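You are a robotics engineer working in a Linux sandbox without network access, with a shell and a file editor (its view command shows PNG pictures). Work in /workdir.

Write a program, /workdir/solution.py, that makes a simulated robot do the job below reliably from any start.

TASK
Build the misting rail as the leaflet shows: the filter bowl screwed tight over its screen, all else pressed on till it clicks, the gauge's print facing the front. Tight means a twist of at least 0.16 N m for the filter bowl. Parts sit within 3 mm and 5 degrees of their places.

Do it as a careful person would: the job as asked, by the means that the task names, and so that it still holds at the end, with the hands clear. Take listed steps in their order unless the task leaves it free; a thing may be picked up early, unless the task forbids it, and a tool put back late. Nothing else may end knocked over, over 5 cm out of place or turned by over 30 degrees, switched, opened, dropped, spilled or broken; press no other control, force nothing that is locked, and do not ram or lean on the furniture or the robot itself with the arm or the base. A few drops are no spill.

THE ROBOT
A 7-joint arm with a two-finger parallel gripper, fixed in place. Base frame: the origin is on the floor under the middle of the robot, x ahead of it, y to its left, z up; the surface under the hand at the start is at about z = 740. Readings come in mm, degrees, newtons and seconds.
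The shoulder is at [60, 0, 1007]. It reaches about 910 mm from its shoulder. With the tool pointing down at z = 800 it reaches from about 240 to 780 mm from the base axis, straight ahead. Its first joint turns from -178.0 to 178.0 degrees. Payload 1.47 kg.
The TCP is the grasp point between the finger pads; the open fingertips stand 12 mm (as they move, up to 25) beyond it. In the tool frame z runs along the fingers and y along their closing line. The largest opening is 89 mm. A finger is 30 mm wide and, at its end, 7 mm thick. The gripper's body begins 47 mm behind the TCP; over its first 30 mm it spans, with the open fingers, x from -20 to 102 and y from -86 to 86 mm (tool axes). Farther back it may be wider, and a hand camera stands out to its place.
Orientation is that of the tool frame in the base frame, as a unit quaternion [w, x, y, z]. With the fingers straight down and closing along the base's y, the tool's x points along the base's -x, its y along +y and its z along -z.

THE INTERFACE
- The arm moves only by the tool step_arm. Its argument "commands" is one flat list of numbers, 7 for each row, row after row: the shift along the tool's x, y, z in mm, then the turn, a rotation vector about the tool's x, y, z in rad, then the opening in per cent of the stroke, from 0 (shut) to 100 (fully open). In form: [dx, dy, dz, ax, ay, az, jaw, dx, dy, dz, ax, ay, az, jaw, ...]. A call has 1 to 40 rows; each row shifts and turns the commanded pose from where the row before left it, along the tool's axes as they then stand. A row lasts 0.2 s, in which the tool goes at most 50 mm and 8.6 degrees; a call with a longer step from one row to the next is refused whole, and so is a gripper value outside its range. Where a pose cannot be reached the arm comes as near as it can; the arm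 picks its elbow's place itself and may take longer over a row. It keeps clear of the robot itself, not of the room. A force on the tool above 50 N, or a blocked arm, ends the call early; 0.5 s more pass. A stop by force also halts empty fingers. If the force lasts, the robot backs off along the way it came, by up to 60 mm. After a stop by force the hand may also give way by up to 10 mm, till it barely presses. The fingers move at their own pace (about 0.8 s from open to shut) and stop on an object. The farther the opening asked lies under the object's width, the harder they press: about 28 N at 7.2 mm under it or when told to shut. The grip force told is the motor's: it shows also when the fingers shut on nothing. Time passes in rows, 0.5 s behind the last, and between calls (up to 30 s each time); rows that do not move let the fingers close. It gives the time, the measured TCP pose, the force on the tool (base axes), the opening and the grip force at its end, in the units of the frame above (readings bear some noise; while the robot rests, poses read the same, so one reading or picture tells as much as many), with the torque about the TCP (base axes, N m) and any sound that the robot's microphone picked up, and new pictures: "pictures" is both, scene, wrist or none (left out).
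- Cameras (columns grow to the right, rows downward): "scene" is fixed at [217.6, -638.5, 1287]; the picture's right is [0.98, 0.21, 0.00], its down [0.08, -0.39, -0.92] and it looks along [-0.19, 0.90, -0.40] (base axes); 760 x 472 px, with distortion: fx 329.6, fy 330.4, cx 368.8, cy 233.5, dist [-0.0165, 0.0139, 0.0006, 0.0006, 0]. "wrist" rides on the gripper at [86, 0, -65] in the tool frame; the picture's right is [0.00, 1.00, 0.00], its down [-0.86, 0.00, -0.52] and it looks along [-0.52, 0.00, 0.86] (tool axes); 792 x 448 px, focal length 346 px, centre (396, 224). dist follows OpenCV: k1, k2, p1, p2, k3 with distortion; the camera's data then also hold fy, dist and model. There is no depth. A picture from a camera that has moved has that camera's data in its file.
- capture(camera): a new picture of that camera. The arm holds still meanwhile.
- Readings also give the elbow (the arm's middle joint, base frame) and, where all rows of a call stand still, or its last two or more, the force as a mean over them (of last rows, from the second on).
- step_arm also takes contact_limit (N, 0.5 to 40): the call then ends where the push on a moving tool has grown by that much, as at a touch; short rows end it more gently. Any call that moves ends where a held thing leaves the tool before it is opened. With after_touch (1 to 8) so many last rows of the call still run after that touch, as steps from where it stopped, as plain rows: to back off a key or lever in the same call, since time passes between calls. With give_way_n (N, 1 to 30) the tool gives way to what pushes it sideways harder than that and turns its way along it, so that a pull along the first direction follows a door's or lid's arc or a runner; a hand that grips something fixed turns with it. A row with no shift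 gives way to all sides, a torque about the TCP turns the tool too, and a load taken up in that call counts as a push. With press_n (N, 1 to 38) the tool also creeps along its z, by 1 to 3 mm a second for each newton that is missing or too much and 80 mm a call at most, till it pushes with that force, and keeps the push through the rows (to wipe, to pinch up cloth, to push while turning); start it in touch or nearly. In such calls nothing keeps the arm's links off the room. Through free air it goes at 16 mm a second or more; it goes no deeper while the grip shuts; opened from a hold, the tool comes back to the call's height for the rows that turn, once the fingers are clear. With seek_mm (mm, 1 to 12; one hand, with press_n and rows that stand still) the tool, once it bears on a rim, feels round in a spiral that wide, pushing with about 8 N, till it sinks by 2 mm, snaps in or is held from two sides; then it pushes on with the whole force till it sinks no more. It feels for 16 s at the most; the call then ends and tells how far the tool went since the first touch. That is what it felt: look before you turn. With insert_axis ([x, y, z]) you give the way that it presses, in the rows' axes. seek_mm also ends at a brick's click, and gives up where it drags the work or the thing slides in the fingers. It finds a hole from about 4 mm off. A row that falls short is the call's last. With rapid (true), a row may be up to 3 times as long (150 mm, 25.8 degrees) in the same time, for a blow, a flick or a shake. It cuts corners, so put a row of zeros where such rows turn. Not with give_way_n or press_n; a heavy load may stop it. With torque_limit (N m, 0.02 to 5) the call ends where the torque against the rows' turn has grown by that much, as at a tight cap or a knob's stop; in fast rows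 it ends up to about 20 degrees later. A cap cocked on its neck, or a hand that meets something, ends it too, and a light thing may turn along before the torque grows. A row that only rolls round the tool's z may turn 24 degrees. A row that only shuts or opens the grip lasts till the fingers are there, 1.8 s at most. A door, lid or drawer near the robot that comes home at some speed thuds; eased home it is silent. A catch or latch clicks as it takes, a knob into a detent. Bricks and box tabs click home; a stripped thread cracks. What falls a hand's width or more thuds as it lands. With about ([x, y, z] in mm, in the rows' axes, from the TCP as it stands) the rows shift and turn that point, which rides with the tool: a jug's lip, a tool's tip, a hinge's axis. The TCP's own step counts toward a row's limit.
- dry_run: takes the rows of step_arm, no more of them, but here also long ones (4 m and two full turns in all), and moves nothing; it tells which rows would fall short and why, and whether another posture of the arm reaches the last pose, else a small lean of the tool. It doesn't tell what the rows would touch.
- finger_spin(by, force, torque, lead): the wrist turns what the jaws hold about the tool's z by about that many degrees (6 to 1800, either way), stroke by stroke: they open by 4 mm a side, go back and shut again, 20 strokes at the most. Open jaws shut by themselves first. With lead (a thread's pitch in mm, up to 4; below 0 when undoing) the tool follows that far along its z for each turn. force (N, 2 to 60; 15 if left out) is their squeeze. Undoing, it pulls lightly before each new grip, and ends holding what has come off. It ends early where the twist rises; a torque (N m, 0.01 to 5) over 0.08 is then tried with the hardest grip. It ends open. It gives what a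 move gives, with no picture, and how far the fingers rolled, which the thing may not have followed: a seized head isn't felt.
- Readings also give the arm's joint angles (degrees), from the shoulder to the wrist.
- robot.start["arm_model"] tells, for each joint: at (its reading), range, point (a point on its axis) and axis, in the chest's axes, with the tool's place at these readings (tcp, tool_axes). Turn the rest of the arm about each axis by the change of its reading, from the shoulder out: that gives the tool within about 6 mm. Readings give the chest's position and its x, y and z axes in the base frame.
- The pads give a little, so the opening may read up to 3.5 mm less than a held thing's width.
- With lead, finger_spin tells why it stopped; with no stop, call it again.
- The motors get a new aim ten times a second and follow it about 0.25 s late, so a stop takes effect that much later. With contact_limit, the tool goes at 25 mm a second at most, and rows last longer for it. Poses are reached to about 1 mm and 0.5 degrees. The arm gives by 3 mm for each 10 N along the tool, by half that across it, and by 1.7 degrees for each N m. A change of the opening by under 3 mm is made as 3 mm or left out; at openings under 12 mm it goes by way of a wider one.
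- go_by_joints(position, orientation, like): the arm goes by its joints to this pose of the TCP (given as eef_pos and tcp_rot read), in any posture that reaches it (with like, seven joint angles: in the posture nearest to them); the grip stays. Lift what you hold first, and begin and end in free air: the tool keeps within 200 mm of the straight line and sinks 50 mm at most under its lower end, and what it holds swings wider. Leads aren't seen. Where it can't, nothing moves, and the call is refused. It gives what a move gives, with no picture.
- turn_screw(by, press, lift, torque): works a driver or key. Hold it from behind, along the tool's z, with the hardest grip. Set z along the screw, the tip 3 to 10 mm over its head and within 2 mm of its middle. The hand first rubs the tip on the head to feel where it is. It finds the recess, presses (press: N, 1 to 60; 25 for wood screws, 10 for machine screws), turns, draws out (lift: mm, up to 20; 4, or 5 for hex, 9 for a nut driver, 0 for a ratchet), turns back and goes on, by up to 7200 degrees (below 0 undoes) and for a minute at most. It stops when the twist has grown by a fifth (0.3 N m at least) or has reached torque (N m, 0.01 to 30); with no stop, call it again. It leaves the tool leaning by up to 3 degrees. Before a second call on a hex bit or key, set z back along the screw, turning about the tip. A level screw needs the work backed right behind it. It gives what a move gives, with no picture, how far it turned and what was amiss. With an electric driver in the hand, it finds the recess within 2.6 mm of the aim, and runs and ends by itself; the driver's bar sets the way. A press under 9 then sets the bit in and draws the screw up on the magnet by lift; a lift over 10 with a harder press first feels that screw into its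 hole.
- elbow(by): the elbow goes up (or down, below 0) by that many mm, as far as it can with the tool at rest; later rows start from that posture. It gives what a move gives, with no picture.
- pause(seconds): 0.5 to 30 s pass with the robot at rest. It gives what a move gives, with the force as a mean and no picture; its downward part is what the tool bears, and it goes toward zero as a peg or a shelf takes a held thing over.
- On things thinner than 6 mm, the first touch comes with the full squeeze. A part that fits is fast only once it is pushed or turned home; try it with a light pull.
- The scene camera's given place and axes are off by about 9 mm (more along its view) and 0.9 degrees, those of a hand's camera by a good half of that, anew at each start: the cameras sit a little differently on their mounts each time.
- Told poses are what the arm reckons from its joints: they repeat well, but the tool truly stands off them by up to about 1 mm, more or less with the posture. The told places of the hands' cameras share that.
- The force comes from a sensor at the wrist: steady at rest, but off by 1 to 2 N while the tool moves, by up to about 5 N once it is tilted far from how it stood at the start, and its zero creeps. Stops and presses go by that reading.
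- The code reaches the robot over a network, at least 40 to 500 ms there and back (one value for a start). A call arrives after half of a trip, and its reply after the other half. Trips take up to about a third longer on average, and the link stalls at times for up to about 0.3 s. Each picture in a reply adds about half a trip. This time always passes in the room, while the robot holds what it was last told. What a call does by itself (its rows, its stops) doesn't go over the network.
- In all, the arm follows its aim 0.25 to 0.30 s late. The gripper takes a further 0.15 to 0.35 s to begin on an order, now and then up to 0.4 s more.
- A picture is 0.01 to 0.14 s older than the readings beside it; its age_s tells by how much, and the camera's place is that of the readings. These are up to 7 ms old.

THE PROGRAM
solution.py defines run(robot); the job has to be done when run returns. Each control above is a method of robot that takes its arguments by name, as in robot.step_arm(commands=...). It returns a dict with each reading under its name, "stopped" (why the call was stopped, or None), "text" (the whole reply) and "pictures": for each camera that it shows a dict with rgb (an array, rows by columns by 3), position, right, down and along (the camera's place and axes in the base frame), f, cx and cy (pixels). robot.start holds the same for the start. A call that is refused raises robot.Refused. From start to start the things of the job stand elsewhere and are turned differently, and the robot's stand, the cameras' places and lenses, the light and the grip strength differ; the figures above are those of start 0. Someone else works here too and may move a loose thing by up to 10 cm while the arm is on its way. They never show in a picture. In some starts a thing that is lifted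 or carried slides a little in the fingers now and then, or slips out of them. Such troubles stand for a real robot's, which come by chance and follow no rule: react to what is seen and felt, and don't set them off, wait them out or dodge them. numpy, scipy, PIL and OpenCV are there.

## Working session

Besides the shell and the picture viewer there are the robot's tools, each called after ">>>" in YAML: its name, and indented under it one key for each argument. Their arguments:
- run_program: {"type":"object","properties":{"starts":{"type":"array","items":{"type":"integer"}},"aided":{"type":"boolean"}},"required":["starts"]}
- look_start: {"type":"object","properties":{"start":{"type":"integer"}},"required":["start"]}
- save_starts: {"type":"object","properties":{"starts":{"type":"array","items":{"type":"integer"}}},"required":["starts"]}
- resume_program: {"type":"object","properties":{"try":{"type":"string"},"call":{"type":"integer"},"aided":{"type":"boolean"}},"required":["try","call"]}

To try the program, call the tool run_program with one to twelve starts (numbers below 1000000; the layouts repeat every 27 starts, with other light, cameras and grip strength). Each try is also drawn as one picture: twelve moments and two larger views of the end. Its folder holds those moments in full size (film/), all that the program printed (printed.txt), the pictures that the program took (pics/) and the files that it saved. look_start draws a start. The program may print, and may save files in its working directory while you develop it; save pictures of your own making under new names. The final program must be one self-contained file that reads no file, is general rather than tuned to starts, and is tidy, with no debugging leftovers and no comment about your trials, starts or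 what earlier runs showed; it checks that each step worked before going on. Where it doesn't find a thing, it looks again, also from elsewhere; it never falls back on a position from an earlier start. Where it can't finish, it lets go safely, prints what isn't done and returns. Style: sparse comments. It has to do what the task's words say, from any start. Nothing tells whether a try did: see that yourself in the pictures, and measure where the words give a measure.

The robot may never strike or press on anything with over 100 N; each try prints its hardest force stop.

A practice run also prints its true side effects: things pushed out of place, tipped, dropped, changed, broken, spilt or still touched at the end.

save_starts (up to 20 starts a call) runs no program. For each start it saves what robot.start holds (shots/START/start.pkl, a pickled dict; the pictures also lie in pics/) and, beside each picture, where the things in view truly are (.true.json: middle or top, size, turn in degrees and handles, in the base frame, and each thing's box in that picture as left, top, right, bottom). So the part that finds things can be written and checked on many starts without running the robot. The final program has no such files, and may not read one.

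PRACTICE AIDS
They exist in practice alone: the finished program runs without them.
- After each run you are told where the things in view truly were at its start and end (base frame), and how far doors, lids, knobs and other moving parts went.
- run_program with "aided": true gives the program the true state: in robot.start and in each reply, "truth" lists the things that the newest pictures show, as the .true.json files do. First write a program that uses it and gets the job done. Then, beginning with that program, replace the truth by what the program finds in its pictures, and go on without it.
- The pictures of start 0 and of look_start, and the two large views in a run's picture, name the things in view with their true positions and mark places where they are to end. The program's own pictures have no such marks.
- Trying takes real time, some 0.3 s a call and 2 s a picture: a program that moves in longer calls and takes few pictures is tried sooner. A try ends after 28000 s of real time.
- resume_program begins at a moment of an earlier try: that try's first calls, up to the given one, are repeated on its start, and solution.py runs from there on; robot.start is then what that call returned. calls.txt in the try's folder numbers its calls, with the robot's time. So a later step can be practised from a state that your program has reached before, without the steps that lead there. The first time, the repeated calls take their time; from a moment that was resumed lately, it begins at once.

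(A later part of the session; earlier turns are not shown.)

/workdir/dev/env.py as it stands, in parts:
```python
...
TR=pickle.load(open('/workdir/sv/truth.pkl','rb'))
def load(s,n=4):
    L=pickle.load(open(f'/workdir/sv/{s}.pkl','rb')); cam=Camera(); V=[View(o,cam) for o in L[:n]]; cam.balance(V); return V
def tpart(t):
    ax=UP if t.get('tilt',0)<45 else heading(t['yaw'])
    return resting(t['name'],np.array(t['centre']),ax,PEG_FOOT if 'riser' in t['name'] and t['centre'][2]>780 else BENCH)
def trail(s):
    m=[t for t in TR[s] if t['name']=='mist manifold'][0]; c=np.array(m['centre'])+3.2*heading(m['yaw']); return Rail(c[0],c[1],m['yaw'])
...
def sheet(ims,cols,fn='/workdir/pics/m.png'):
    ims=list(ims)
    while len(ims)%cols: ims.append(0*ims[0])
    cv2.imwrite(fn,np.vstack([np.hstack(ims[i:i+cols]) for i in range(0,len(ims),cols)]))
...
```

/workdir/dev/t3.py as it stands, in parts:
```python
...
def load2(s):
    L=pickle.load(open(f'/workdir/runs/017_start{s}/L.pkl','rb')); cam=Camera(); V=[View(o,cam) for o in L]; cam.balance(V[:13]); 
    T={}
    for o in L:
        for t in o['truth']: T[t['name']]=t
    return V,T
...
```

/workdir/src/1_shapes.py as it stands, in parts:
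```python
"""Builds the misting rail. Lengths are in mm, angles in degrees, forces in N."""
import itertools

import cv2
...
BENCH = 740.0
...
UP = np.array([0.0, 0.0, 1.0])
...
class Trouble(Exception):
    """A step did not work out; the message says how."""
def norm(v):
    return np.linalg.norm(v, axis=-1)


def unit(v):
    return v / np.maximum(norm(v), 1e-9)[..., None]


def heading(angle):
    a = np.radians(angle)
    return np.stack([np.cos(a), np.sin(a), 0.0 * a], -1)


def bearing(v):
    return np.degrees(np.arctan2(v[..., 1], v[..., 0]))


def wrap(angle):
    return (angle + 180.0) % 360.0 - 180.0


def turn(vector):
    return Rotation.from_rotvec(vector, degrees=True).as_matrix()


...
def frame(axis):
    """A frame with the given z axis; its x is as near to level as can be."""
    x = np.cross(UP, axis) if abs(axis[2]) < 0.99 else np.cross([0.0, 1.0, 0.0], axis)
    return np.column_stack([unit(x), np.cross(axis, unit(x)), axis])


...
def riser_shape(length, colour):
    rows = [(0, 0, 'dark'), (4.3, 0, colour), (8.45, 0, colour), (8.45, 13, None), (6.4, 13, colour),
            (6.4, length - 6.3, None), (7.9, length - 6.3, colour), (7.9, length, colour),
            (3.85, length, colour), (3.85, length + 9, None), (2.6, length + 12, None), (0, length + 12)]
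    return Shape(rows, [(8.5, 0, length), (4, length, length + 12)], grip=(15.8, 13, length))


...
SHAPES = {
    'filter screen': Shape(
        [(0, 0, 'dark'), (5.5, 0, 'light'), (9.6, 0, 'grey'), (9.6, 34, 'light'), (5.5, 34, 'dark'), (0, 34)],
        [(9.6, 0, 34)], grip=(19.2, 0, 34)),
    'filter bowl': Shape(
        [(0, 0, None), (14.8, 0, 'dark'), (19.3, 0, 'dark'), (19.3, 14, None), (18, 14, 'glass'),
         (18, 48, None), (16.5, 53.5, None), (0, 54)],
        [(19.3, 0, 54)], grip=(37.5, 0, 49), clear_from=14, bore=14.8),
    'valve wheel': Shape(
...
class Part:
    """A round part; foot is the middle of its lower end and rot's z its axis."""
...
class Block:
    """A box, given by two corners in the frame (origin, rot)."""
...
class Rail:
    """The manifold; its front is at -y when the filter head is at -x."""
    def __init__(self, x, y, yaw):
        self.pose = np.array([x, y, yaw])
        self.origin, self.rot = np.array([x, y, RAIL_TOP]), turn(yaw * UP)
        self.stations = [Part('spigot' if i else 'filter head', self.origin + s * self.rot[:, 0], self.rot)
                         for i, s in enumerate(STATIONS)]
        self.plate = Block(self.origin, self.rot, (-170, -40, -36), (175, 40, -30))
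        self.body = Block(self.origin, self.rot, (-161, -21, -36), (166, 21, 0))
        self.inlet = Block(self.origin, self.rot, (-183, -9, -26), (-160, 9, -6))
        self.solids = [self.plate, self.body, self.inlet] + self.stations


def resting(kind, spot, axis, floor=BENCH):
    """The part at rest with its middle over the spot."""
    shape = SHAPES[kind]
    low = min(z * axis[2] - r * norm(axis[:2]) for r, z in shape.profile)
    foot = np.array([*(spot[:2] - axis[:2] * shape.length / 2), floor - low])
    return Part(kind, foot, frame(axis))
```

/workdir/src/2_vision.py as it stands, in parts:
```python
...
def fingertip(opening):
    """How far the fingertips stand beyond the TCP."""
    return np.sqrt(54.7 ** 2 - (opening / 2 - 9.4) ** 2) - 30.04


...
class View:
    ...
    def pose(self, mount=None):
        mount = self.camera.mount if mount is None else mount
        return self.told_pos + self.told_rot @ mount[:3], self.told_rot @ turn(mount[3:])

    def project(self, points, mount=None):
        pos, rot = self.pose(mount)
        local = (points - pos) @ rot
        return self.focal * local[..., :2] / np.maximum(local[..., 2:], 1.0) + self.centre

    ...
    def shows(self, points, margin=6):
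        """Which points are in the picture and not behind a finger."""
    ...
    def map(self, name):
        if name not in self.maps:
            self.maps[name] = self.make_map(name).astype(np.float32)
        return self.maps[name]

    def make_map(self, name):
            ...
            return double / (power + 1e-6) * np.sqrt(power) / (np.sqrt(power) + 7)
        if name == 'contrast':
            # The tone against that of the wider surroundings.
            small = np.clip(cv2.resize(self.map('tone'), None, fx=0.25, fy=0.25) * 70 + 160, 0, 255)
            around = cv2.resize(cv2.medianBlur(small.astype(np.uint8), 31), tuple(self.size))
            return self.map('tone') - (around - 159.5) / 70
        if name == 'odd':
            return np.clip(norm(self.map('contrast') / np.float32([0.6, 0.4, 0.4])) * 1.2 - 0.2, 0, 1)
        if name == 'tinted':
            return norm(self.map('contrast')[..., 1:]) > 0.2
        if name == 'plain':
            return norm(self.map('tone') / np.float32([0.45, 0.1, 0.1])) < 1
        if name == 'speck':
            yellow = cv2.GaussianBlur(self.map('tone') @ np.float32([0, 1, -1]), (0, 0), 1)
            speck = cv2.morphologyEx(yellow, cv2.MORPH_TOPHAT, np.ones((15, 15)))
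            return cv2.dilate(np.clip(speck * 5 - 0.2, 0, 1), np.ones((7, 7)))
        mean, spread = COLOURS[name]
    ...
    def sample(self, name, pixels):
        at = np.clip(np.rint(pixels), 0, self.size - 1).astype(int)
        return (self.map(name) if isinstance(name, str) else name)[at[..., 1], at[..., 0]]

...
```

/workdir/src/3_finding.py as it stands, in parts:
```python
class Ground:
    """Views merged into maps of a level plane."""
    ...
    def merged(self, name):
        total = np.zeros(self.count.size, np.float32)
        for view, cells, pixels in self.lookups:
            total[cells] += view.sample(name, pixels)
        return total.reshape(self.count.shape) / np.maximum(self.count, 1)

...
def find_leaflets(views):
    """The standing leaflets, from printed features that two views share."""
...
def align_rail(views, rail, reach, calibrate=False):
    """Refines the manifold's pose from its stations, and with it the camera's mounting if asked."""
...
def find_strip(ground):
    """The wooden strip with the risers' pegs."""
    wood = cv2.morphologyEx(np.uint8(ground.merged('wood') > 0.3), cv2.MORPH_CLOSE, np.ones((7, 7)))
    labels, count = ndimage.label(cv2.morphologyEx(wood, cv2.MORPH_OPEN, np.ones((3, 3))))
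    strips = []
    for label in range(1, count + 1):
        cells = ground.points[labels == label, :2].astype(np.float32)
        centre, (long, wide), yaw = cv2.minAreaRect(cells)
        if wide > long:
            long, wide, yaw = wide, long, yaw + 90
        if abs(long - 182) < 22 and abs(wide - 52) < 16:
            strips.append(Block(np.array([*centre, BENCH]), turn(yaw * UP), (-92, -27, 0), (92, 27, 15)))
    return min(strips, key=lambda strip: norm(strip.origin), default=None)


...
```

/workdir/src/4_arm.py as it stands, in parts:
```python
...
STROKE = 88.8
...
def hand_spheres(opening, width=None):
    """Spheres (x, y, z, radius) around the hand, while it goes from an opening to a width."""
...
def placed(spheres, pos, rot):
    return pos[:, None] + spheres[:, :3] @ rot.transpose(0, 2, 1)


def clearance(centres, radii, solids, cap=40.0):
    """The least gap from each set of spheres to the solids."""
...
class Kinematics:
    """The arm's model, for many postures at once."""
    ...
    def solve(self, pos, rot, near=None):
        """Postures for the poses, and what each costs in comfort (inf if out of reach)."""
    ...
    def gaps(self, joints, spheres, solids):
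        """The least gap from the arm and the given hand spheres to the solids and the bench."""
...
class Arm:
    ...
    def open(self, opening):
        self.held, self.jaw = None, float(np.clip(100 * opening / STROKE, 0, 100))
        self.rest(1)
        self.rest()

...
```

```bash
cd /workdir && python - <<'E'
import re
p='src/1_shapes.py'; s=open(p).read()
s=s.replace("grip=(15.8, 13, length))","grip=(15.8, length - 6.3, length))")
s=s.replace("(-170, -40, -36), (175, 40, -30))","(-167, -40, -36), (177, 40, -30))").replace("(-161, -21, -36), (166, 21, 0))","(-159, -21, -36), (169, 21, 0))")
s=s.replace("grip=(37.5, 0, 49)","grip=(38, 0, 49)")
s=s.replace("import itertools\n","import functools\nimport itertools\n")
open(p,'w').write(s)
p='src/3_finding.py'; s=open(p).read()
s=s.replace("(-92, -27, 0), (92, 27, 15))","(-92, -27, 0), (92, 27, 27))")
s+='''

class Clutter:
    """Whatever else stands about: the space, up from the bench, that no view shows to be empty."""

    CELL, REACH, LEVELS = 8.0, 1000.0, 15

    def __init__(self, views, known):
        line = np.arange(-self.REACH, self.REACH, self.CELL)
        cells = np.stack([*np.meshgrid(line, line, indexing='ij'), np.full((len(line),) * 2, BENCH)], -1)
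        standing = (norm(cells[..., :2]) > 280) & (norm(cells[..., :2]) < self.REACH - 50)
        filled = np.zeros((*standing.shape, self.LEVELS + 1), bool)
        for level in range(1, self.LEVELS):
            points = cells[standing] + level * self.CELL * UP
            odd, count = np.zeros(len(points)), np.zeros(len(points))
            for view in views:
                shown = np.flatnonzero(view.shows(points) & (norm(points - view.pose()[0]) < 800))
                odd[shown] += view.sample('thing', view.project(points[shown]))
                count[shown] += 1
            solid = (count >= 2) & (odd > 0.85 * count)
            solid[solid] = np.min([thing.distance(points[solid]) for thing in known], 0) > 16
            filled[standing, level] = solid
            standing = ndimage.binary_dilation(filled[..., level], np.ones((3, 3)))
        self.field = ndimage.distance_transform_edt(~filled) * self.CELL - self.CELL / 2

    def distance(self, points):
        at = (points - [-self.REACH, -self.REACH, BENCH]) / self.CELL
        inside = np.clip(at, 0, np.array(self.field.shape) - 1)
        field = ndimage.map_coordinates(self.field, inside.reshape(-1, 3).T, order=1)
        return np.hypot(field.reshape(points.shape[:-1]).clip(0), norm(at - inside) * self.CELL)
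'''
open(p,'w').write(s)
p='src/2_vision.py'; s=open(p).read()
s=s.replace("""        if name == 'tinted':""","""        if name == 'thing':
            return cv2.morphologyEx(np.uint8(self.map('odd') > 0.3), cv2.MORPH_CLOSE, np.ones((9, 9)))
        if name == 'tinted':""")
open(p,'w').write(s)
E
cat > dev/t6.py <<'E'
exec(open('/workdir/dev/t3.py').read().split("if __name__")[0])
ims=[]
for s in map(int,sys.argv[1:]):
    V,T=load2(s); lf=find_leaflets(V[:13]); rail=align_rail(V[13:],trail(s%27),14,True)
    TP=[tpart(t) for t in TR[s%27] if t['name'] in SHAPES]
    g=Ground(V,BENCH+12,lf); strip=find_strip(g)
    t0=time.time(); c=Clutter(V,lf+rail.solids+TP+[strip]); print(s,time.time()-t0)
    H=((c.field<0)*np.arange(16)).max(2)*8
    im=np.dstack([g.merged(np.float32(0)) if 0 else np.zeros(g.count.shape)]*3)
    acc=np.zeros((g.count.size,3))
    for v,cells,px in g.lookups: acc[cells]+=v.sample(v.rgb,px)[:,::-1]
    im=(acc.reshape(*g.count.shape,3)/np.maximum(g.count,1)[...,None]).astype(np.uint8)
    idx=np.clip(np.rint((g.points[...,:2]+1000)/8).astype(int),0,249); h=H[idx[...,0],idx[...,1]]
    col=cv2.applyColorMap(np.uint8(h*2),cv2.COLORMAP_JET); im2=im.copy(); im2[h>0]=col[h>0]
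    for t in T.values():
        if t['name'] not in SHAPES: cv2.circle(im2,(int((t['centre'][1]+960)/3),int((t['centre'][0]+960)/3)),9,(255,255,255),1)
    ims+=[im2[200:,220:][::-1,::-1]]
sheet(ims,4)
E
python dev/t6.py 27 28 29 31 36 37 13 46
```

```text
27 0.49188971519470215
28 0.4829699993133545
29 0.43668413162231445
31 0.42868566513061523
36 0.389920711517334
37 0.41471266746520996
13 0.4197080135345459
46 0.4263741970062256
```

View /workdir/pics/m.png

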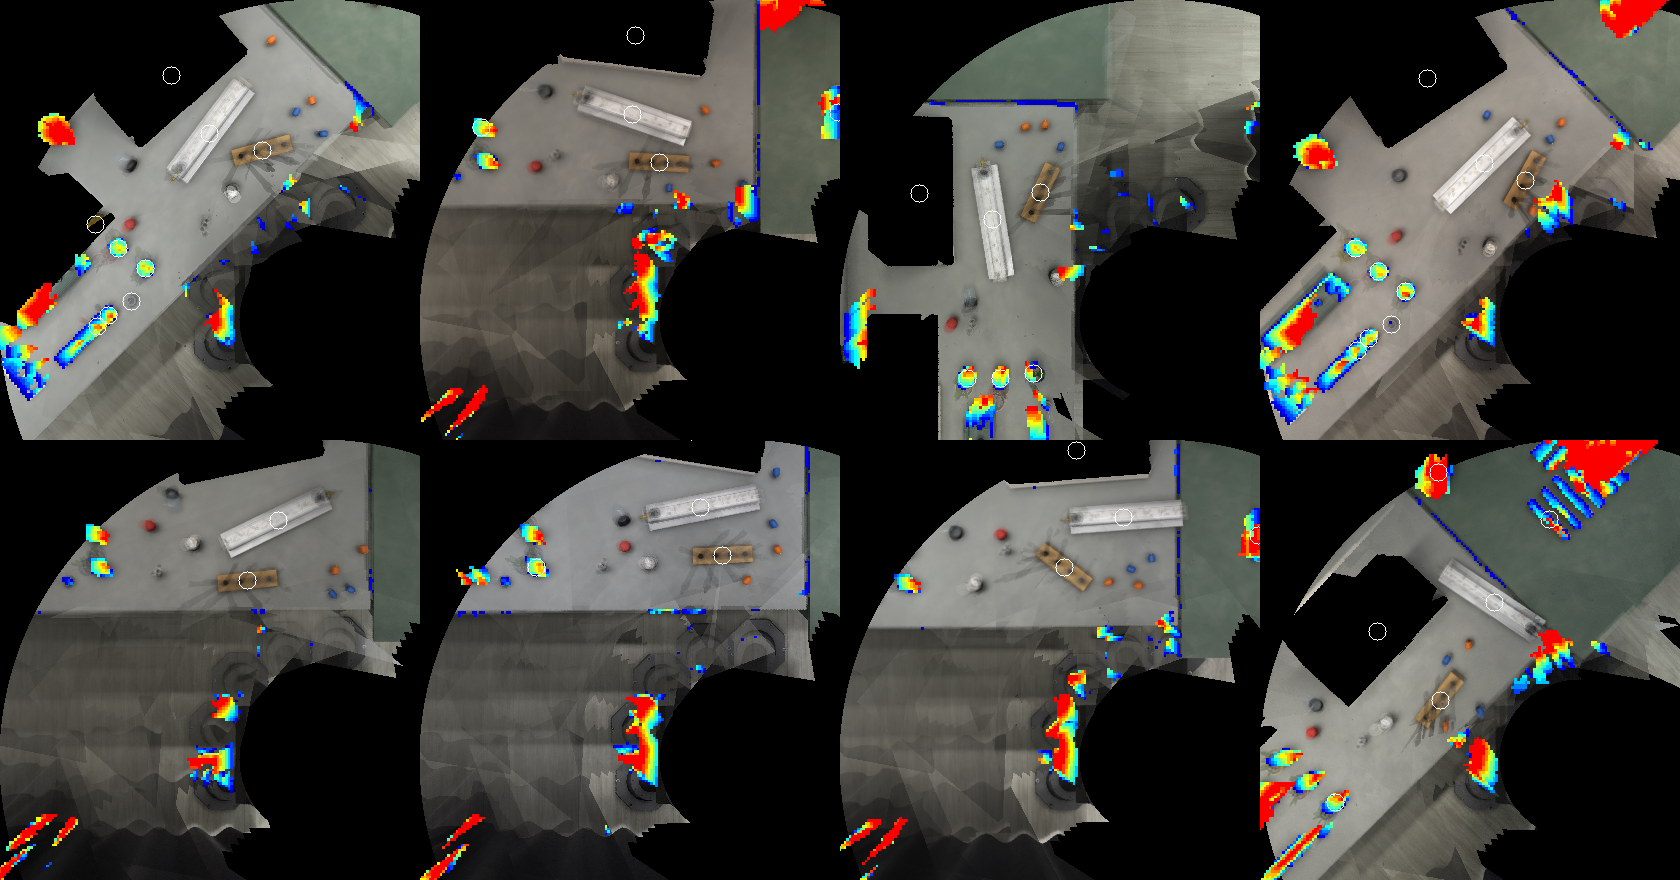

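```bash
cd /workdir && python - <<'E'
p='src/3_finding.py'; s=open(p).read()
s=s.replace("solid = (count >= 2) & (odd > 0.85 * count)","solid = (odd >= 3) & (odd > 0.85 * count)")
s=s.replace("filled = np.zeros((*standing.shape, self.LEVELS + 1), bool)","filled = np.zeros((*standing.shape, self.LEVELS + 3), bool)")
s=s.replace("            filled[standing, level] = solid\n","            filled[standing, level:level + 3] |= solid[:, None]\n")
s=s.replace("            standing = ndimage.binary_dilation(filled[..., level], np.ones((3, 3)))\n","            standing[standing.copy()] = solid\n            standing = ndimage.binary_dilation(standing, np.ones((3, 3)))\n")
open(p,'w').write(s)
E
cat > src/5_grasps.py <<'E'


ROLLS = turn(np.arange(0.0, 360.0, 10.0)[:, None] * UP)
SPARE = 12.0
LIFT = 45.0


class Hold:
    """A way to have a part in the fingers; part is given in the tool frame."""

    def __init__(self, part, width, cost=0.0):
        self.part, self.width, self.cost = part, width, cost
        self.end_on = abs(part.axis[1]) > 0.9
        self.lean = np.degrees(np.arctan2(part.axis[0], -part.axis[2]))

    def tool_pose(self, part, roll=np.eye(3)):
        rot = part.rot @ roll @ self.part.rot.T
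        return part.foot - rot @ self.part.foot, rot


@functools.cache
def holds(kind):
    """For each lean the firmest hold, and shallower ones that keep the fingers off the bench."""
    shape = SHAPES[kind]
    width, low, high = shape.grip
    tip, found = fingertip(width), []
    corners = np.array([[-15, 0, tip], [15, 0, tip]])
    spots = np.array([(x, 0, tip - depth) for x in range(-14, 15) for depth in range(-14, 28)])
    for lean in range(-180, 180, 15):
        rot = turn([0.0, 180.0 - lean, 0.0])
        axis, side = rot[:, 2], rot[:, 0] * np.sign(rot[2, 0])
        feet = spots - axis * (low + high) / 2
        line = feet[:, None] + np.linspace(low, high, 21)[:, None] * axis
        inside = np.minimum(15 - np.abs(line[..., 0]), np.minimum(tip - line[..., 2], line[..., 2] - tip + 34))
        contact = np.clip(inside / 4, 0, 1).mean(1) * (high - low)
        cost = 12 / np.maximum(contact, 0.1) + norm(spots - [0, 0, tip - 10]) / 20
        top = feet[:, 2] + min(z * axis[2] - r * abs(axis[0]) for r, z in shape.profile)
        cost[(top < -38) | (contact < 4)] = np.inf
        along, across = ((corners - feet[:, None]) @ direction for direction in (axis, side))
        past_end = -along.min(1) if axis[2] < 0 else along.max(1) - shape.length
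        past_side = across.max(1) - shape.radius
        picks = set()
        for end_room, side_room in itertools.product((-99, 2.5), (-99, 2.5, 6)):
            allowed = np.where((past_end <= -end_room) & (past_side <= -side_room), cost, np.inf)
            if np.isfinite(allowed.min()):
                picks.add(allowed.argmin())
        found += [Hold(Part(kind, feet[i], rot), width, cost[i]) for i in sorted(picks)]
    if shape.length < STROKE - 2 * SPARE and 'riser' not in kind:
        for way, depth in itertools.product((-1, 1), (4, shape.radius - 3)):
            foot = (0, -way * shape.length / 2, fingertip(shape.length) - depth)
            found.append(Hold(Part(kind, foot, turn([-90.0 * way, 0.0, 0.0])), shape.length, 3 + 6 / depth))
    return found


def way_out(rot):
    """The most upward direction in which open fingers slide off a part."""
    closing = rot[..., 1]
    return unit(UP - closing * closing[..., 2:])


def crowding(gap):
    return 4 * (np.maximum(14 - gap, 0) / 12) ** 2


def grasp_costs(kin, part, ways, solids, clutter, rolls=ROLLS):
    """For each hold and roll about the part's axis: a cost, and the posture just above the grasp."""
    pos, rot = (np.concatenate(column) for column in zip(*(hold.tool_pose(part, rolls) for hold in ways)))
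    spheres = [hand_spheres(hold.width + SPARE, hold.width) for hold in ways]
    centres = np.concatenate([placed(s, p, r) for s, p, r in
                              zip(spheres, np.split(pos, len(ways)), np.split(rot, len(ways)))])
    radii, out = spheres[0][:, 3], way_out(rot)
    floor = (centres[..., 2] - radii - np.minimum(radii / 4, 8)).min(1) - BENCH
    cost = np.where((floor > 1.5) & (out[:, 2] > 0.7), 0.0, np.inf)
    for solid in [*solids, clutter]:
        left = np.flatnonzero(np.isfinite(cost))
        gap = np.min([clearance(centres[left] + rise * out[left, None], radii, [solid], 14)
                      for rise in (0, LIFT / 3, 2 * LIFT / 3, LIFT)], 0)
        cost[left] += np.minimum(crowding(gap), 12) if solid is clutter else np.where(gap > 1, crowding(gap), np.inf)
    left = np.flatnonzero(np.isfinite(cost))
    above = np.zeros((len(cost), 7))
    if len(left):
        joints, strain = kin.solve(pos[left], rot[left])
        above[left], strain_above = kin.solve(pos[left] + LIFT * out[left], rot[left], joints)
        cost[left] += np.maximum(strain, strain_above)
        cost[left[kin.gaps(joints, spheres[0][:0], solids) < 5]] = np.inf
    return cost.reshape(len(ways), -1), above.reshape(len(ways), -1, 7)


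def fitting_cost(hold):
    """What counts against fitting a part in this hold; the bowl is screwed on straight from above."""
    if hold.end_on or abs(hold.lean) > (3 if 'bowl' in hold.part.kind else 100):
        return np.inf
    return abs(hold.lean) / 45 + 1.5 * (hold.lean < -25)


def plan_carry(kin, part, seat, spots, solids, clutter):
    """The hold, its roll and posture at the part, and where to set it down if it needs another grip."""
    ways = holds(part.kind)
    keyed = 'gauge' in part.kind

    def costs(pose):
        return grasp_costs(kin, pose, ways, solids, clutter)

    source, above = costs(part)
    source = source + np.array([hold.cost for hold in ways])[:, None]
    ending = costs(seat)[0] + np.array([fitting_cost(hold) for hold in ways])[:, None]
    plans = [(source + (ending if keyed else ending.min(1, keepdims=True)), None)]
    if plans[0][0].min() > 8:
        for spot in spots():
            stops = [resting(part.kind, spot, axis) for axis in (UP, *heading(np.arange(0.0, 360.0, 60.0)))]
            there = np.array([costs(stop)[0].min(1) for stop in stops])
            again = there + [hold.cost for hold in ways]
            onward = 3 + (again + ending.min(1)).min(1)
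            onward = np.minimum(onward, 3 + (again[:, None] + there + onward[:, None]).min((1, 2)))
            plans += [(source + (cost + rest)[:, None], stop) for stop, cost, rest in zip(stops, there, onward)]
    total, stop = min(plans, key=lambda plan: plan[0].min())
    if not np.isfinite(total.min()):
        raise Trouble(f'the {part.kind} cannot be taken where it is')
    way, roll = np.unravel_index(total.argmin(), total.shape)
    return ways[way], ROLLS[roll], above[way, roll], stop, total.min()
E
cat > dev/t7.py <<'E'
exec(open('/workdir/dev/env.py').read())
st=pickle.load(open('/workdir/shots/0/start.pkl','rb')); kin=Kinematics(st)
STEPS = (('filter screen',0), ('filter bowl',0), ('valve wheel',1), ('pressure gauge',2), ('short riser',4), ('short riser',5), ('long riser',3), ('long riser',6), ('orange nozzle',4), ('orange nozzle',5), ('blue nozzle',3), ('blue nozzle',6))
H={'filter screen':8,'filter bowl':1,'orange nozzle':55,'blue nozzle':95}
class NoClutter:
    def __init__(s,L): s.L=L
    def distance(s,p): return np.min([b.distance(p) for b in s.L]+[np.full(p.shape[:-1],99.)],0)
def world(s):
    rail=trail(s); loose=[]; blocks=[]; cl=[]
    for t in TR[s]:
        if t['name'] in SHAPES:
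            p=tpart(t)
            if 'gauge' in p.kind: p.rot=turn(t['yaw']*UP)
            loose.append(p)
        elif 'leaflet' in t['name']:
            R=turn(t['yaw']*UP); blocks.append(Block(np.array([*t['centre'][:2],740.])-96*R[:,1],R@turn([-27.,0,0]),(-215,-8,0),(215,12,300)))
        elif 'strip' in t['name']: blocks.append(Block(np.array([*t['centre'][:2],740.]),turn(t['yaw']*UP),(-92,-27,0),(92,27,27)))
        elif 'manifold' not in t['name']: h=np.array(t['size'])/2; cl.append(Block(np.array(t['centre'],float),turn(t['yaw']*UP),-h,h))
    return rail,loose,blocks,NoClutter(cl)
if __name__=='__main__':
  print({k:len(holds(k)) for k in SHAPES if SHAPES[k].grip})
  for s in map(int,sys.argv[1:]):
    rail,loose,blocks,cl=world(s); fitted=[]; t0=time.time(); out=[]
    r=norm((rail.stations[0].foot-kin.shoulder)[:2])
    if r>700: rail=Rail(*(rail.pose[:2]-(r-690)*unit(rail.stations[0].foot-kin.shoulder*[1,1,0]-776*UP)[:2]),rail.pose[2])
    for kind,i in STEPS:
        seat=Part(kind,rail.stations[i].foot+H.get(kind,0)*UP,rail.rot)
        part=min((p for p in loose if p.kind==kind),key=lambda p:norm(p.foot)); loose.remove(part); txt=f"{kind[:6]}@{norm((part.foot-kin.shoulder)[:2]):.0f}"
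        for k in range(3):
            sol=blocks+rail.solids+loose+fitted
            def spots():
                g=np.array([[x,y,740.] for x in range(-300,800,20) for y in range(-300,800,20)]); r=norm((g-kin.shoulder)[:,:2])
                g=g[(r>400)&(r<620)&(norm(g-rail.origin)<400)]; d=np.min([b.distance(g) for b in sol+[cl]],0); return [g[(np.minimum(d,100)-norm(g-part.foot)/30).argmax()]]
            try: h,roll,j,stop,c=plan_carry(kin,part,seat,spots,sol,cl)
            except Trouble as e: txt+=' FAIL'; break
            if k==0 and c<7 and stop is None and 'noz' not in kind and abs(h.lean)<1: txt=''; break
            txt+=f" {'end' if h.end_on else int(round(h.lean))}/{c:.0f}"+('' if stop is None else '>up' if stop.axis[2]>.5 else '>lie')
            if stop is None: break
            part=stop
        if txt: out.append(txt)
        fitted.append(seat)
    print(s,f'{time.time()-t0:.0f}s',' | '.join(out))
E
(python dev/t7.py $(seq 0 13) > /tmp/a.txt 2>&1 & python dev/t7.py $(seq 14 26) > /tmp/b.txt 2>&1; wait); cat /tmp/a.txt /tmp/b.txt
```

```text
{'filter screen': 106, 'filter bowl': 62, 'valve wheel': 104, 'pressure gauge': 83, 'short riser': 62, 'long riser': 40, 'orange nozzle': 105, 'blue nozzle': 105}
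0 8s filter@681 120/8>lie 60/5>up 0/1 | short @477 15/2 | orange@586 75/8 | orange@796 FAIL | blue n@496 60/4 | blue n@574 75/5
1 7s filter@858 45/6>up 0/1 | valve @728 15/3 | short @466 -15/2 | orange@414 60/7 | orange@569 75/8 | blue n@337 75/4 | blue n@406 90/4
2 7s filter@565 60/5>up 0/1 | short @486 -15/2 | orange@618 75/9 | orange@658 75/7 | blue n@539 60/4 | blue n@676 75/4
3 6s short @468 15/2 | orange@520 75/6 | orange@549 90/6 | blue n@559 105/9>lie 75/4 | blue n@606 75/4
4 7s short @408 -15/2 | orange@296 75/12>lie 60/6 | orange@524 75/6 | blue n@499 75/5 | blue n@614 75/4
5 11s filter@847 30/5 | filter@738 105/8>lie -30/4>up 0/1 | short @454 15/2 | short @479 15/3 | long r@507 -15/2 | long r@537 30/3 | orange@498 75/7 | orange@579 105/13>lie 60/9 | blue n@365 75/4 | blue n@620 75/4
6 8s filter@754 120/8>lie 60/5>up 0/1 | short @442 15/2 | orange@393 75/8 | orange@462 75/8 | blue n@433 75/5 | blue n@510 90/5
7 10s filter@779 end/12>lie 60/5>up 0/1 | short @454 -15/2 | long r@506 15/2 | orange@423 75/7 | orange@470 60/9 | blue n@502 75/4 | blue n@527 75/5
8 8s filter@633 90/8>lie 60/5>up 0/1 | short @419 -15/2 | orange@543 60/6 | orange@784 -75/10 | blue n@615 75/5 | blue n@692 75/4
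9 8s filter@864 FAIL | valve @816 30/6 | short @518 15/2 | orange@500 60/6 | orange@596 75/6 | blue n@447 75/5 | blue n@463 75/4
10 12s filter@733 105/8>lie 60/5>up 0/1 | short @556 15/2 | short @557 -15/2 | long r@558 15/2 | long r@563 15/2 | orange@470 75/6 | orange@590 75/8 | blue n@649 -105/8>lie 75/4 | blue n@821 FAIL
11 9s filter@865 end/14>lie -30/5>up 0/1 | short @501 15/2 | orange@424 60/6 | orange@584 75/6 | blue n@391 75/5 | blue n@579 end/13>lie 75/4
12 9s filter@781 120/9>lie 60/5>up 0/1 | short @449 15/2 | orange@529 90/10>lie 60/6 | orange@523 75/6 | blue n@445 75/5 | blue n@482 60/4
13 10s filter@725 30/4 | filter@874 60/6>up 0/1 | valve @774 15/4 | pressu@717 15/2 | short @571 15/2 | orange@464 75/6 | orange@495 75/7 | blue n@524 75/4 | blue n@533 105/8>lie 75/4
{'filter screen': 106, 'filter bowl': 62, 'valve wheel': 104, 'pressure gauge': 83, 'short riser': 62, 'long riser': 40, 'orange nozzle': 105, 'blue nozzle': 105}
14 8s filter@699 -90/8>lie 60/5>up 0/1 | valve @543 -15/4 | short @463 15/2 | orange@445 60/6 | orange@486 75/6 | blue n@395 75/6 | blue n@534 90/5
15 7s filter@767 15/4 | valve @729 15/3 | short @421 15/2 | orange@354 75/6 | orange@442 -60/10 | blue n@522 75/4 | blue n@549 75/8
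16 6s short @343 15/2 | orange@417 60/9 | orange@416 75/6 | blue n@413 90/6 | blue n@537 75/4
17 6s filter@563 60/6>up 0/1 | short @464 -15/2 | orange@505 60/6 | orange@514 90/7 | blue n@483 75/5 | blue n@576 75/5
18 8s filter@752 15/4 | filter@691 -90/8>lie -30/4>up 0/1 | pressu@511 -15/2 | short @399 15/2 | orange@321 60/7 | orange@464 75/6 | blue n@376 75/6 | blue n@415 90/5
19 8s filter@799 45/7>up 0/1 | valve @798 30/6 | short @427 -15/2 | orange@407 75/8 | orange@443 75/10 | blue n@317 90/5 | blue n@464 75/6
20 8s filter@828 FAIL | valve @525 15/3 | short @504 -15/2 | orange@441 75/9 | orange@560 75/8 | blue n@399 90/5 | blue n@648 75/4
21 8s filter@809 30/4 | filter@846 FAIL | valve @643 -15/3 | short @558 15/2 | orange@391 60/9 | orange@397 90/6 | blue n@512 75/7 | blue n@685 -90/6
22 12s filter@664 30/4 | filter@821 end/13>lie 60/5>up 0/1 | valve @428 -15/4 | short @552 -15/2 | orange@535 60/7 | orange@552 FAIL | blue n@443 75/5 | blue n@567 FAIL
23 11s filter@863 end/14>lie 60/5>up 0/1 | valve @765 15/4 | short @428 15/2 | orange@552 75/10 | orange@643 60/8 | blue n@569 60/5 | blue n@586 -45/6
24 9s filter@794 30/4>up 0/1 | short @478 15/2 | orange@418 60/6 | orange@499 75/7 | blue n@423 75/4 | blue n@739 -90/11
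25 9s filter@701 60/6>up 0/1 | short @476 15/2 | orange@414 60/6 | orange@447 75/6 | blue n@396 75/5 | blue n@594 end/13>lie 75/4
26 8s filter@733 30/4 | filter@772 -30/4>up 0/1 | pressu@609 -15/2 | short @484 15/2 | orange@406 75/7 | orange@520 75/8 | blue n@457 75/4 | blue n@546 90/5
```

```bash
cd /workdir && cat > dev/t8.py <<'E'
exec(open('/workdir/dev/t7.py').read().split("if __name__")[0])
for s in range(27):
    rail,loose,blocks,cl=world(s)
    for p in loose:
        r=norm((p.middle-kin.shoulder)[:2])
        if r>730 and abs(p.axis[2])<.5:
            W=holds(p.kind); others=[q for q in loose if q is not p]
            c0=grasp_costs(kin,p,W,[],NoClutter([]))[0]; c1=grasp_costs(kin,p,W,blocks+rail.solids+others,cl)[0]
            def d(c):
                h,k=np.unravel_index(c.argmin(),c.shape); R=W[h].tool_pose(p,ROLLS[k])[1]
                return f"{c.min():.1f} n={np.isfinite(c).sum()} {'end' if W[h].end_on else round(W[h].lean)} tilt {np.degrees(np.arccos(-R[2,2])):.0f} side {np.degrees(np.arcsin(R[2,1])):.0f}"
            print(s,p.kind,f"r={r:.0f} ang={wrap(bearing(p.axis)-bearing(p.middle-kin.shoulder)):.0f}",'free:',d(c0),'| real:',d(c1),'leaflet',[round(float(b.distance(p.middle))) for b in blocks],'rail',round(float(rail.plate.distance(p.middle))))
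E
python dev/t8.py; grep -A18 '^== 22' dev/tab.txt | cut -c1-110
```

```text
0 orange nozzle r=791 ang=112 free: inf n=0 -180 tilt 90 side 90 | real: inf n=0 -180 tilt 90 side 90 leaflet [284, 78] rail 152
5 filter bowl r=765 ang=6 free: 0.0 n=9 120 tilt 30 side 0 | real: 0.0 n=4 120 tilt 30 side 0 leaflet [212] rail 73
6 filter bowl r=777 ang=-30 free: 0.1 n=15 -120 tilt 30 side -0 | real: 0.1 n=9 120 tilt 30 side 0 leaflet [101, 257] rail 100
7 filter bowl r=770 ang=107 free: 0.0 n=7 end tilt 20 side -0 | real: 0.0 n=4 end tilt 20 side -0 leaflet [114, 230] rail 68
8 orange nozzle r=772 ang=151 free: 0.1 n=10 60 tilt 30 side 0 | real: 0.1 n=8 -60 tilt 30 side -0 leaflet [93, 296] rail 101
9 filter bowl r=839 ang=156 free: 0.7 n=5 -45 tilt 45 side -0 | real: inf n=0 -180 tilt 90 side 90 leaflet [255] rail 169
10 filter bowl r=760 ang=0 free: 0.0 n=9 120 tilt 30 side 0 | real: 0.2 n=4 105 tilt 15 side 0 leaflet [231] rail 74
10 blue nozzle r=808 ang=-173 free: 0.0 n=4 -45 tilt 45 side -0 | real: 0.3 n=2 -60 tilt 30 side -0 leaflet [226] rail 68
11 filter bowl r=856 ang=107 free: 0.7 n=3 end tilt 50 side -0 | real: 1.4 n=1 end tilt 40 side -0 leaflet [309, 170] rail 125
12 filter bowl r=805 ang=-28 free: 0.3 n=9 135 tilt 45 side 0 | real: 0.3 n=5 135 tilt 45 side 0 leaflet [253, 243] rail 121
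20 filter bowl r=855 ang=7 free: 0.2 n=5 150 tilt 60 side 0 | real: inf n=0 -180 tilt 90 side 90 leaflet [264, 223] rail 190
21 filter bowl r=863 ang=-49 free: inf n=0 -180 tilt 90 side 90 | real: inf n=0 -180 tilt 90 side 90 leaflet [202, 81] rail 88
22 filter bowl r=828 ang=-73 free: 0.1 n=5 end tilt 40 side 0 | real: 1.3 n=2 end tilt 30 side 0 leaflet [198, 93] rail 72
23 filter bowl r=851 ang=-114 free: 0.9 n=3 end tilt 50 side 0 | real: 0.9 n=3 end tilt 50 side 0 leaflet [429, 116] rail 354
== 22 eef [417.9, 331.0, 1065.8] J [41.0, 1.6, 1.8, 98.8, -0.1, 79.6, -137.3] scene [ 226.   492.7 1282.4] (47
   blue nozzle          [484.  75. 750.] r=430 loc [ 255. -196.] yaw -151.0 tilt 90 [20.0, 20.0, 27.0]
   blue nozzle          [615. 105. 750.] r=564 loc [227. -65.] yaw 109.0 tilt 90 [20.0, 20.0, 27.0]
   filter bowl          [664. 567. 759.] r=828 loc [-234.   -8.] yaw -30.0 tilt 90 [38.0, 38.0, 54.0]
   filter screen        [551. 447. 757.] r=663 loc [-116. -123.] yaw 15.0 tilt 0 [19.0, 19.0, 34.0]
   long riser           [538. 369. 808.] r=603 loc [ -38. -137.] yaw -92.0 tilt 0 [17.0, 17.0, 107.0]
   long riser           [536. 326. 808.] r=576 loc [   5. -140.] yaw -92.0 tilt 0 [17.0, 17.0, 107.0]
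   mist manifold        [676. 333. 768.] r=700 loc [0. 0.] yaw -89.0 tilt 0 [356.0, 80.0, 57.0]
   orange nozzle        [608.  21. 750.] r=548 loc [311. -73.] yaw -13.0 tilt 90 [20.0, 20.0, 27.0]
   orange nozzle        [593. 179. 750.] r=562 loc [153. -86.] yaw 59.0 tilt 90 [20.0, 20.0, 27.0]
   peg strip            [535. 304. 753.] r=563 loc [  27. -141.] yaw -92.0 tilt 0 [180.0, 50.0, 26.0]
   pressure gauge       [564. 504. 755.] r=712 loc [-173. -109.] yaw -23.0 tilt 0 [40.0, 40.0, 30.0]
   short riser          [533. 238. 788.] r=529 loc [  92. -145.] yaw -92.0 tilt 0 [17.0, 17.0, 67.0]
   short riser          [535. 282. 788.] r=552 loc [  49. -142.] yaw -92.0 tilt 0 [17.0, 17.0, 67.0]
   valve wheel          [444. 190. 753.] r=428 loc [ 139. -234.] yaw 109.0 tilt 0 [33.0, 33.0, 26.0]
== 23 eef [368.1, 387.0, 1100.8] J [50.6, 3.7, 0.9, 90.6, -0.1, 85.7, -128.6] scene [ 225.1 -490.7 1445. ] (47
   blue nozzle          [582. 235. 750.] r=572 loc [-185.  -80.] yaw -155.0 tilt 90 [20.0, 20.0, 27.0]
   blue nozzle          [527. 302. 750.] r=556 loc [-255. -132.] yaw -162.0 tilt 90 [20.0, 20.0, 27.0]
   filter bowl          [690. 573. 759.] r=851 loc [-517.   45.] yaw -72.0 tilt 90 [38.0, 38.0, 54.0]
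```

```bash
cd /workdir && python - <<'E'
p='src/5_grasps.py'; s=open(p).read()
a=s.index("    if shape.length < STROKE - 2 * SPARE"); b=s.index("def way_out")
s=s[:a]+'''    return found + ([] if 'riser' in kind else skew_holds(kind))


def skew_holds(kind):
    """Holds across the ends or corners of a lying part, good only to fetch it nearer."""
    shape, found = SHAPES[kind], []
    for lean, skew in itertools.product(range(-45, 61, 15), np.arange(22.5, 360, 22.5)):
        level, up = turn([0.0, -lean, 0.0])[:, 0], -turn([0.0, -lean, 0.0])[:, 2]
        along, across, _ = heading(skew)
        axis = along * level + [0, across, 0]
        width = shape.length * abs(across) + 2 * shape.radius * abs(along)
        corner = np.array([-15 * np.sign(lean), 0, fingertip(min(width, 2 * shape.radius))])
        rise = min(shape.radius - 2.5, 12)
        reach = np.clip(rise / np.tan(np.radians(max(abs(lean), 1))), 0, 30) - rise * np.tan(np.radians(abs(lean)))
        middle = corner + rise * up + np.sign(lean) * reach / 2 * level
        if skew != 180:
            part = Part(kind, middle - axis * shape.length / 2, np.column_stack([np.cross(up, axis), up, axis]))
            found.append(Hold(part, width, 5 if abs(along) < 0.1 or abs(across) < 0.5 else 7))
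    return found


'''+s[b:]
s=s.replace("self.end_on = abs(part.axis[1]) > 0.9","self.skew = abs(part.axis[1]) > 0.3").replace("hold.end_on","hold.skew")
s=s.replace("""    cost = np.where((floor > 1.5) & (out[:, 2] > 0.7), 0.0, np.inf)
""","""    roll_limit = np.repeat([0.03 if hold.skew else 0.5 for hold in ways], len(rolls))
    cost = np.where((floor > 1.5) & (np.abs(rot[:, 2, 1]) < roll_limit), 0.0, np.inf)
""")
open(p,'w').write(s)
E
sed -i "s/'end' if h.end_on/'skew' if h.skew/" dev/t7.py; sed -i "s/'end' if W\[h\].end_on/'skew' if W[h].skew/" dev/t8.py
python dev/t8.py; python dev/t7.py 0 9 10 20 21 22 23
```

```text
0 orange nozzle r=791 ang=112 free: 0.0 n=30 skew tilt 30 side 0 | real: 0.0 n=27 skew tilt 30 side 0 leaflet [284, 78] rail 152
5 filter bowl r=765 ang=6 free: 0.0 n=35 120 tilt 30 side 0 | real: 0.0 n=24 120 tilt 30 side 0 leaflet [212] rail 73
6 filter bowl r=777 ang=-30 free: 0.0 n=54 skew tilt 30 side 0 | real: 0.0 n=26 skew tilt 30 side 0 leaflet [101, 257] rail 100
7 filter bowl r=770 ang=107 free: 0.0 n=78 skew tilt 30 side 0 | real: 0.0 n=50 skew tilt 20 side -0 leaflet [114, 230] rail 68
8 orange nozzle r=772 ang=151 free: 0.0 n=38 skew tilt 30 side 0 | real: 0.0 n=30 skew tilt 30 side 0 leaflet [93, 296] rail 101
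9 filter bowl r=839 ang=156 free: 0.0 n=9 skew tilt 45 side 0 | real: inf n=0 -180 tilt 90 side 90 leaflet [255] rail 169
10 filter bowl r=760 ang=0 free: 0.0 n=37 120 tilt 30 side 0 | real: 0.1 n=21 skew tilt 30 side 0 leaflet [231] rail 74
10 blue nozzle r=808 ang=-173 free: 0.0 n=18 -45 tilt 45 side -0 | real: 0.3 n=11 skew tilt 45 side 0 leaflet [226] rail 68
11 filter bowl r=856 ang=107 free: 0.5 n=16 skew tilt 60 side 0 | real: 0.9 n=3 skew tilt 45 side 0 leaflet [309, 170] rail 125
12 filter bowl r=805 ang=-28 free: 0.0 n=22 skew tilt 30 side 0 | real: 0.0 n=13 skew tilt 30 side 0 leaflet [253, 243] rail 121
20 filter bowl r=855 ang=7 free: 0.2 n=8 150 tilt 60 side 0 | real: inf n=0 -180 tilt 90 side 90 leaflet [264, 223] rail 190
21 filter bowl r=863 ang=-49 free: 0.8 n=4 skew tilt 60 side 0 | real: inf n=0 -180 tilt 90 side 90 leaflet [202, 81] rail 88
22 filter bowl r=828 ang=-73 free: 0.0 n=36 skew tilt 45 side 0 | real: 0.8 n=10 skew tilt 35 side 0 leaflet [198, 93] rail 72
23 filter bowl r=851 ang=-114 free: 0.2 n=16 skew tilt 60 side 0 | real: 0.6 n=14 skew tilt 45 side 0 leaflet [429, 116] rail 354
{'filter screen': 214, 'filter bowl': 170, 'valve wheel': 212, 'pressure gauge': 191, 'short riser': 62, 'long riser': 40, 'orange nozzle': 213, 'blue nozzle': 213}
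0 11s filter@681 120/8>lie 60/5>up 0/1 | short @477 15/2 | orange@586 75/8 | orange@796 skew/17>lie 60/9 | blue n@496 60/4 | blue n@574 75/5
9 9s filter@864 FAIL | valve @816 30/6 | short @518 15/2 | orange@500 60/6 | orange@596 75/6 | blue n@447 75/5 | blue n@463 75/4
10 14s filter@733 105/8>lie 60/5>up 0/1 | short @556 15/2 | short @557 -15/2 | long r@558 15/2 | long r@563 15/2 | orange@470 75/6 | orange@590 75/8 | blue n@649 -105/8>lie 75/4 | blue n@821 skew/13>lie 75/4
20 10s filter@828 FAIL | valve @525 15/3 | short @504 -15/2 | orange@441 75/9 | orange@560 75/8 | blue n@399 90/5 | blue n@648 75/4
21 10s filter@809 30/4 | filter@846 FAIL | valve @643 -15/3 | short @558 15/2 | orange@391 60/9 | orange@397 90/6 | blue n@512 75/7 | blue n@685 -90/6
22 11s filter@664 30/4 | filter@821 skew/14>lie 60/5>up 0/1 | valve @428 -15/4 | short @552 -15/2 | orange@535 60/7 | orange@552 FAIL | blue n@443 75/5 | blue n@567 FAIL
23 11s filter@863 skew/15>lie 60/5>up 0/1 | valve @765 15/4 | short @428 15/2 | orange@552 75/10 | orange@643 60/8 | blue n@569 60/5 | blue n@586 -45/6
```

```bash
cd /workdir && cat > dev/plan.py <<'E'
def draw(rail,loose,blocks,cl,extra=(),title=''):
    im=np.full((500,500,3),255,np.uint8); P=lambda p:(int(420-p[1]*.5),int(490-p[0]*.5))
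    for r in (400,700,800): cv2.circle(im,P([60,0]),r//2,(220,220,220))
    for b in blocks+[rail.plate,rail.inlet]+cl.L: cv2.polylines(im,[cv2.convexHull(np.array([P(c) for c in b.corners()]))],True,(90,90,90))
    for b in extra: cv2.polylines(im,[cv2.convexHull(np.array([P(c) for c in b.corners()]))],True,(0,160,0))
    for p in loose+rail.stations:
        col={'or':(0,140,255),'bl':(255,0,0),'va':(0,0,255),'pr':(0,200,200)}.get(p.kind[:2],(200,0,200) if 'bowl' in p.kind else (0,0,0))
        cv2.line(im,P(p.foot),P(p.foot+p.axis*p.shape.length*.7),col,int(p.shape.radius))
    cv2.putText(im,title,(5,20),0,.7,(0,0,0)); return im
E
cat > dev/t9.py <<'E'
exec(open('/workdir/dev/t7.py').read().split("if __name__")[0]); exec(open('/workdir/dev/plan.py').read())
sheet([draw(*world(s),title=str(s)) for s in (1,6,9,10,11,12,13,14,20,21,22,25)],4)
for s in (9,20,21):
    rail,loose,blocks,cl=world(s); p=[q for q in loose if 'bowl' in q.kind][0]
    for b in blocks+rail.solids+loose:
        if b is p: continue
        c=grasp_costs(kin,p,holds(p.kind),[b],NoClutter([]))[0]
        if c.min()>1.5: print(s,getattr(b,'kind',None) or b.high,c.min())
E
python dev/t9.py
```

```text
9 long riser inf
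20 long riser inf
21 filter head inf
21 long riser inf
21 long riser inf
```

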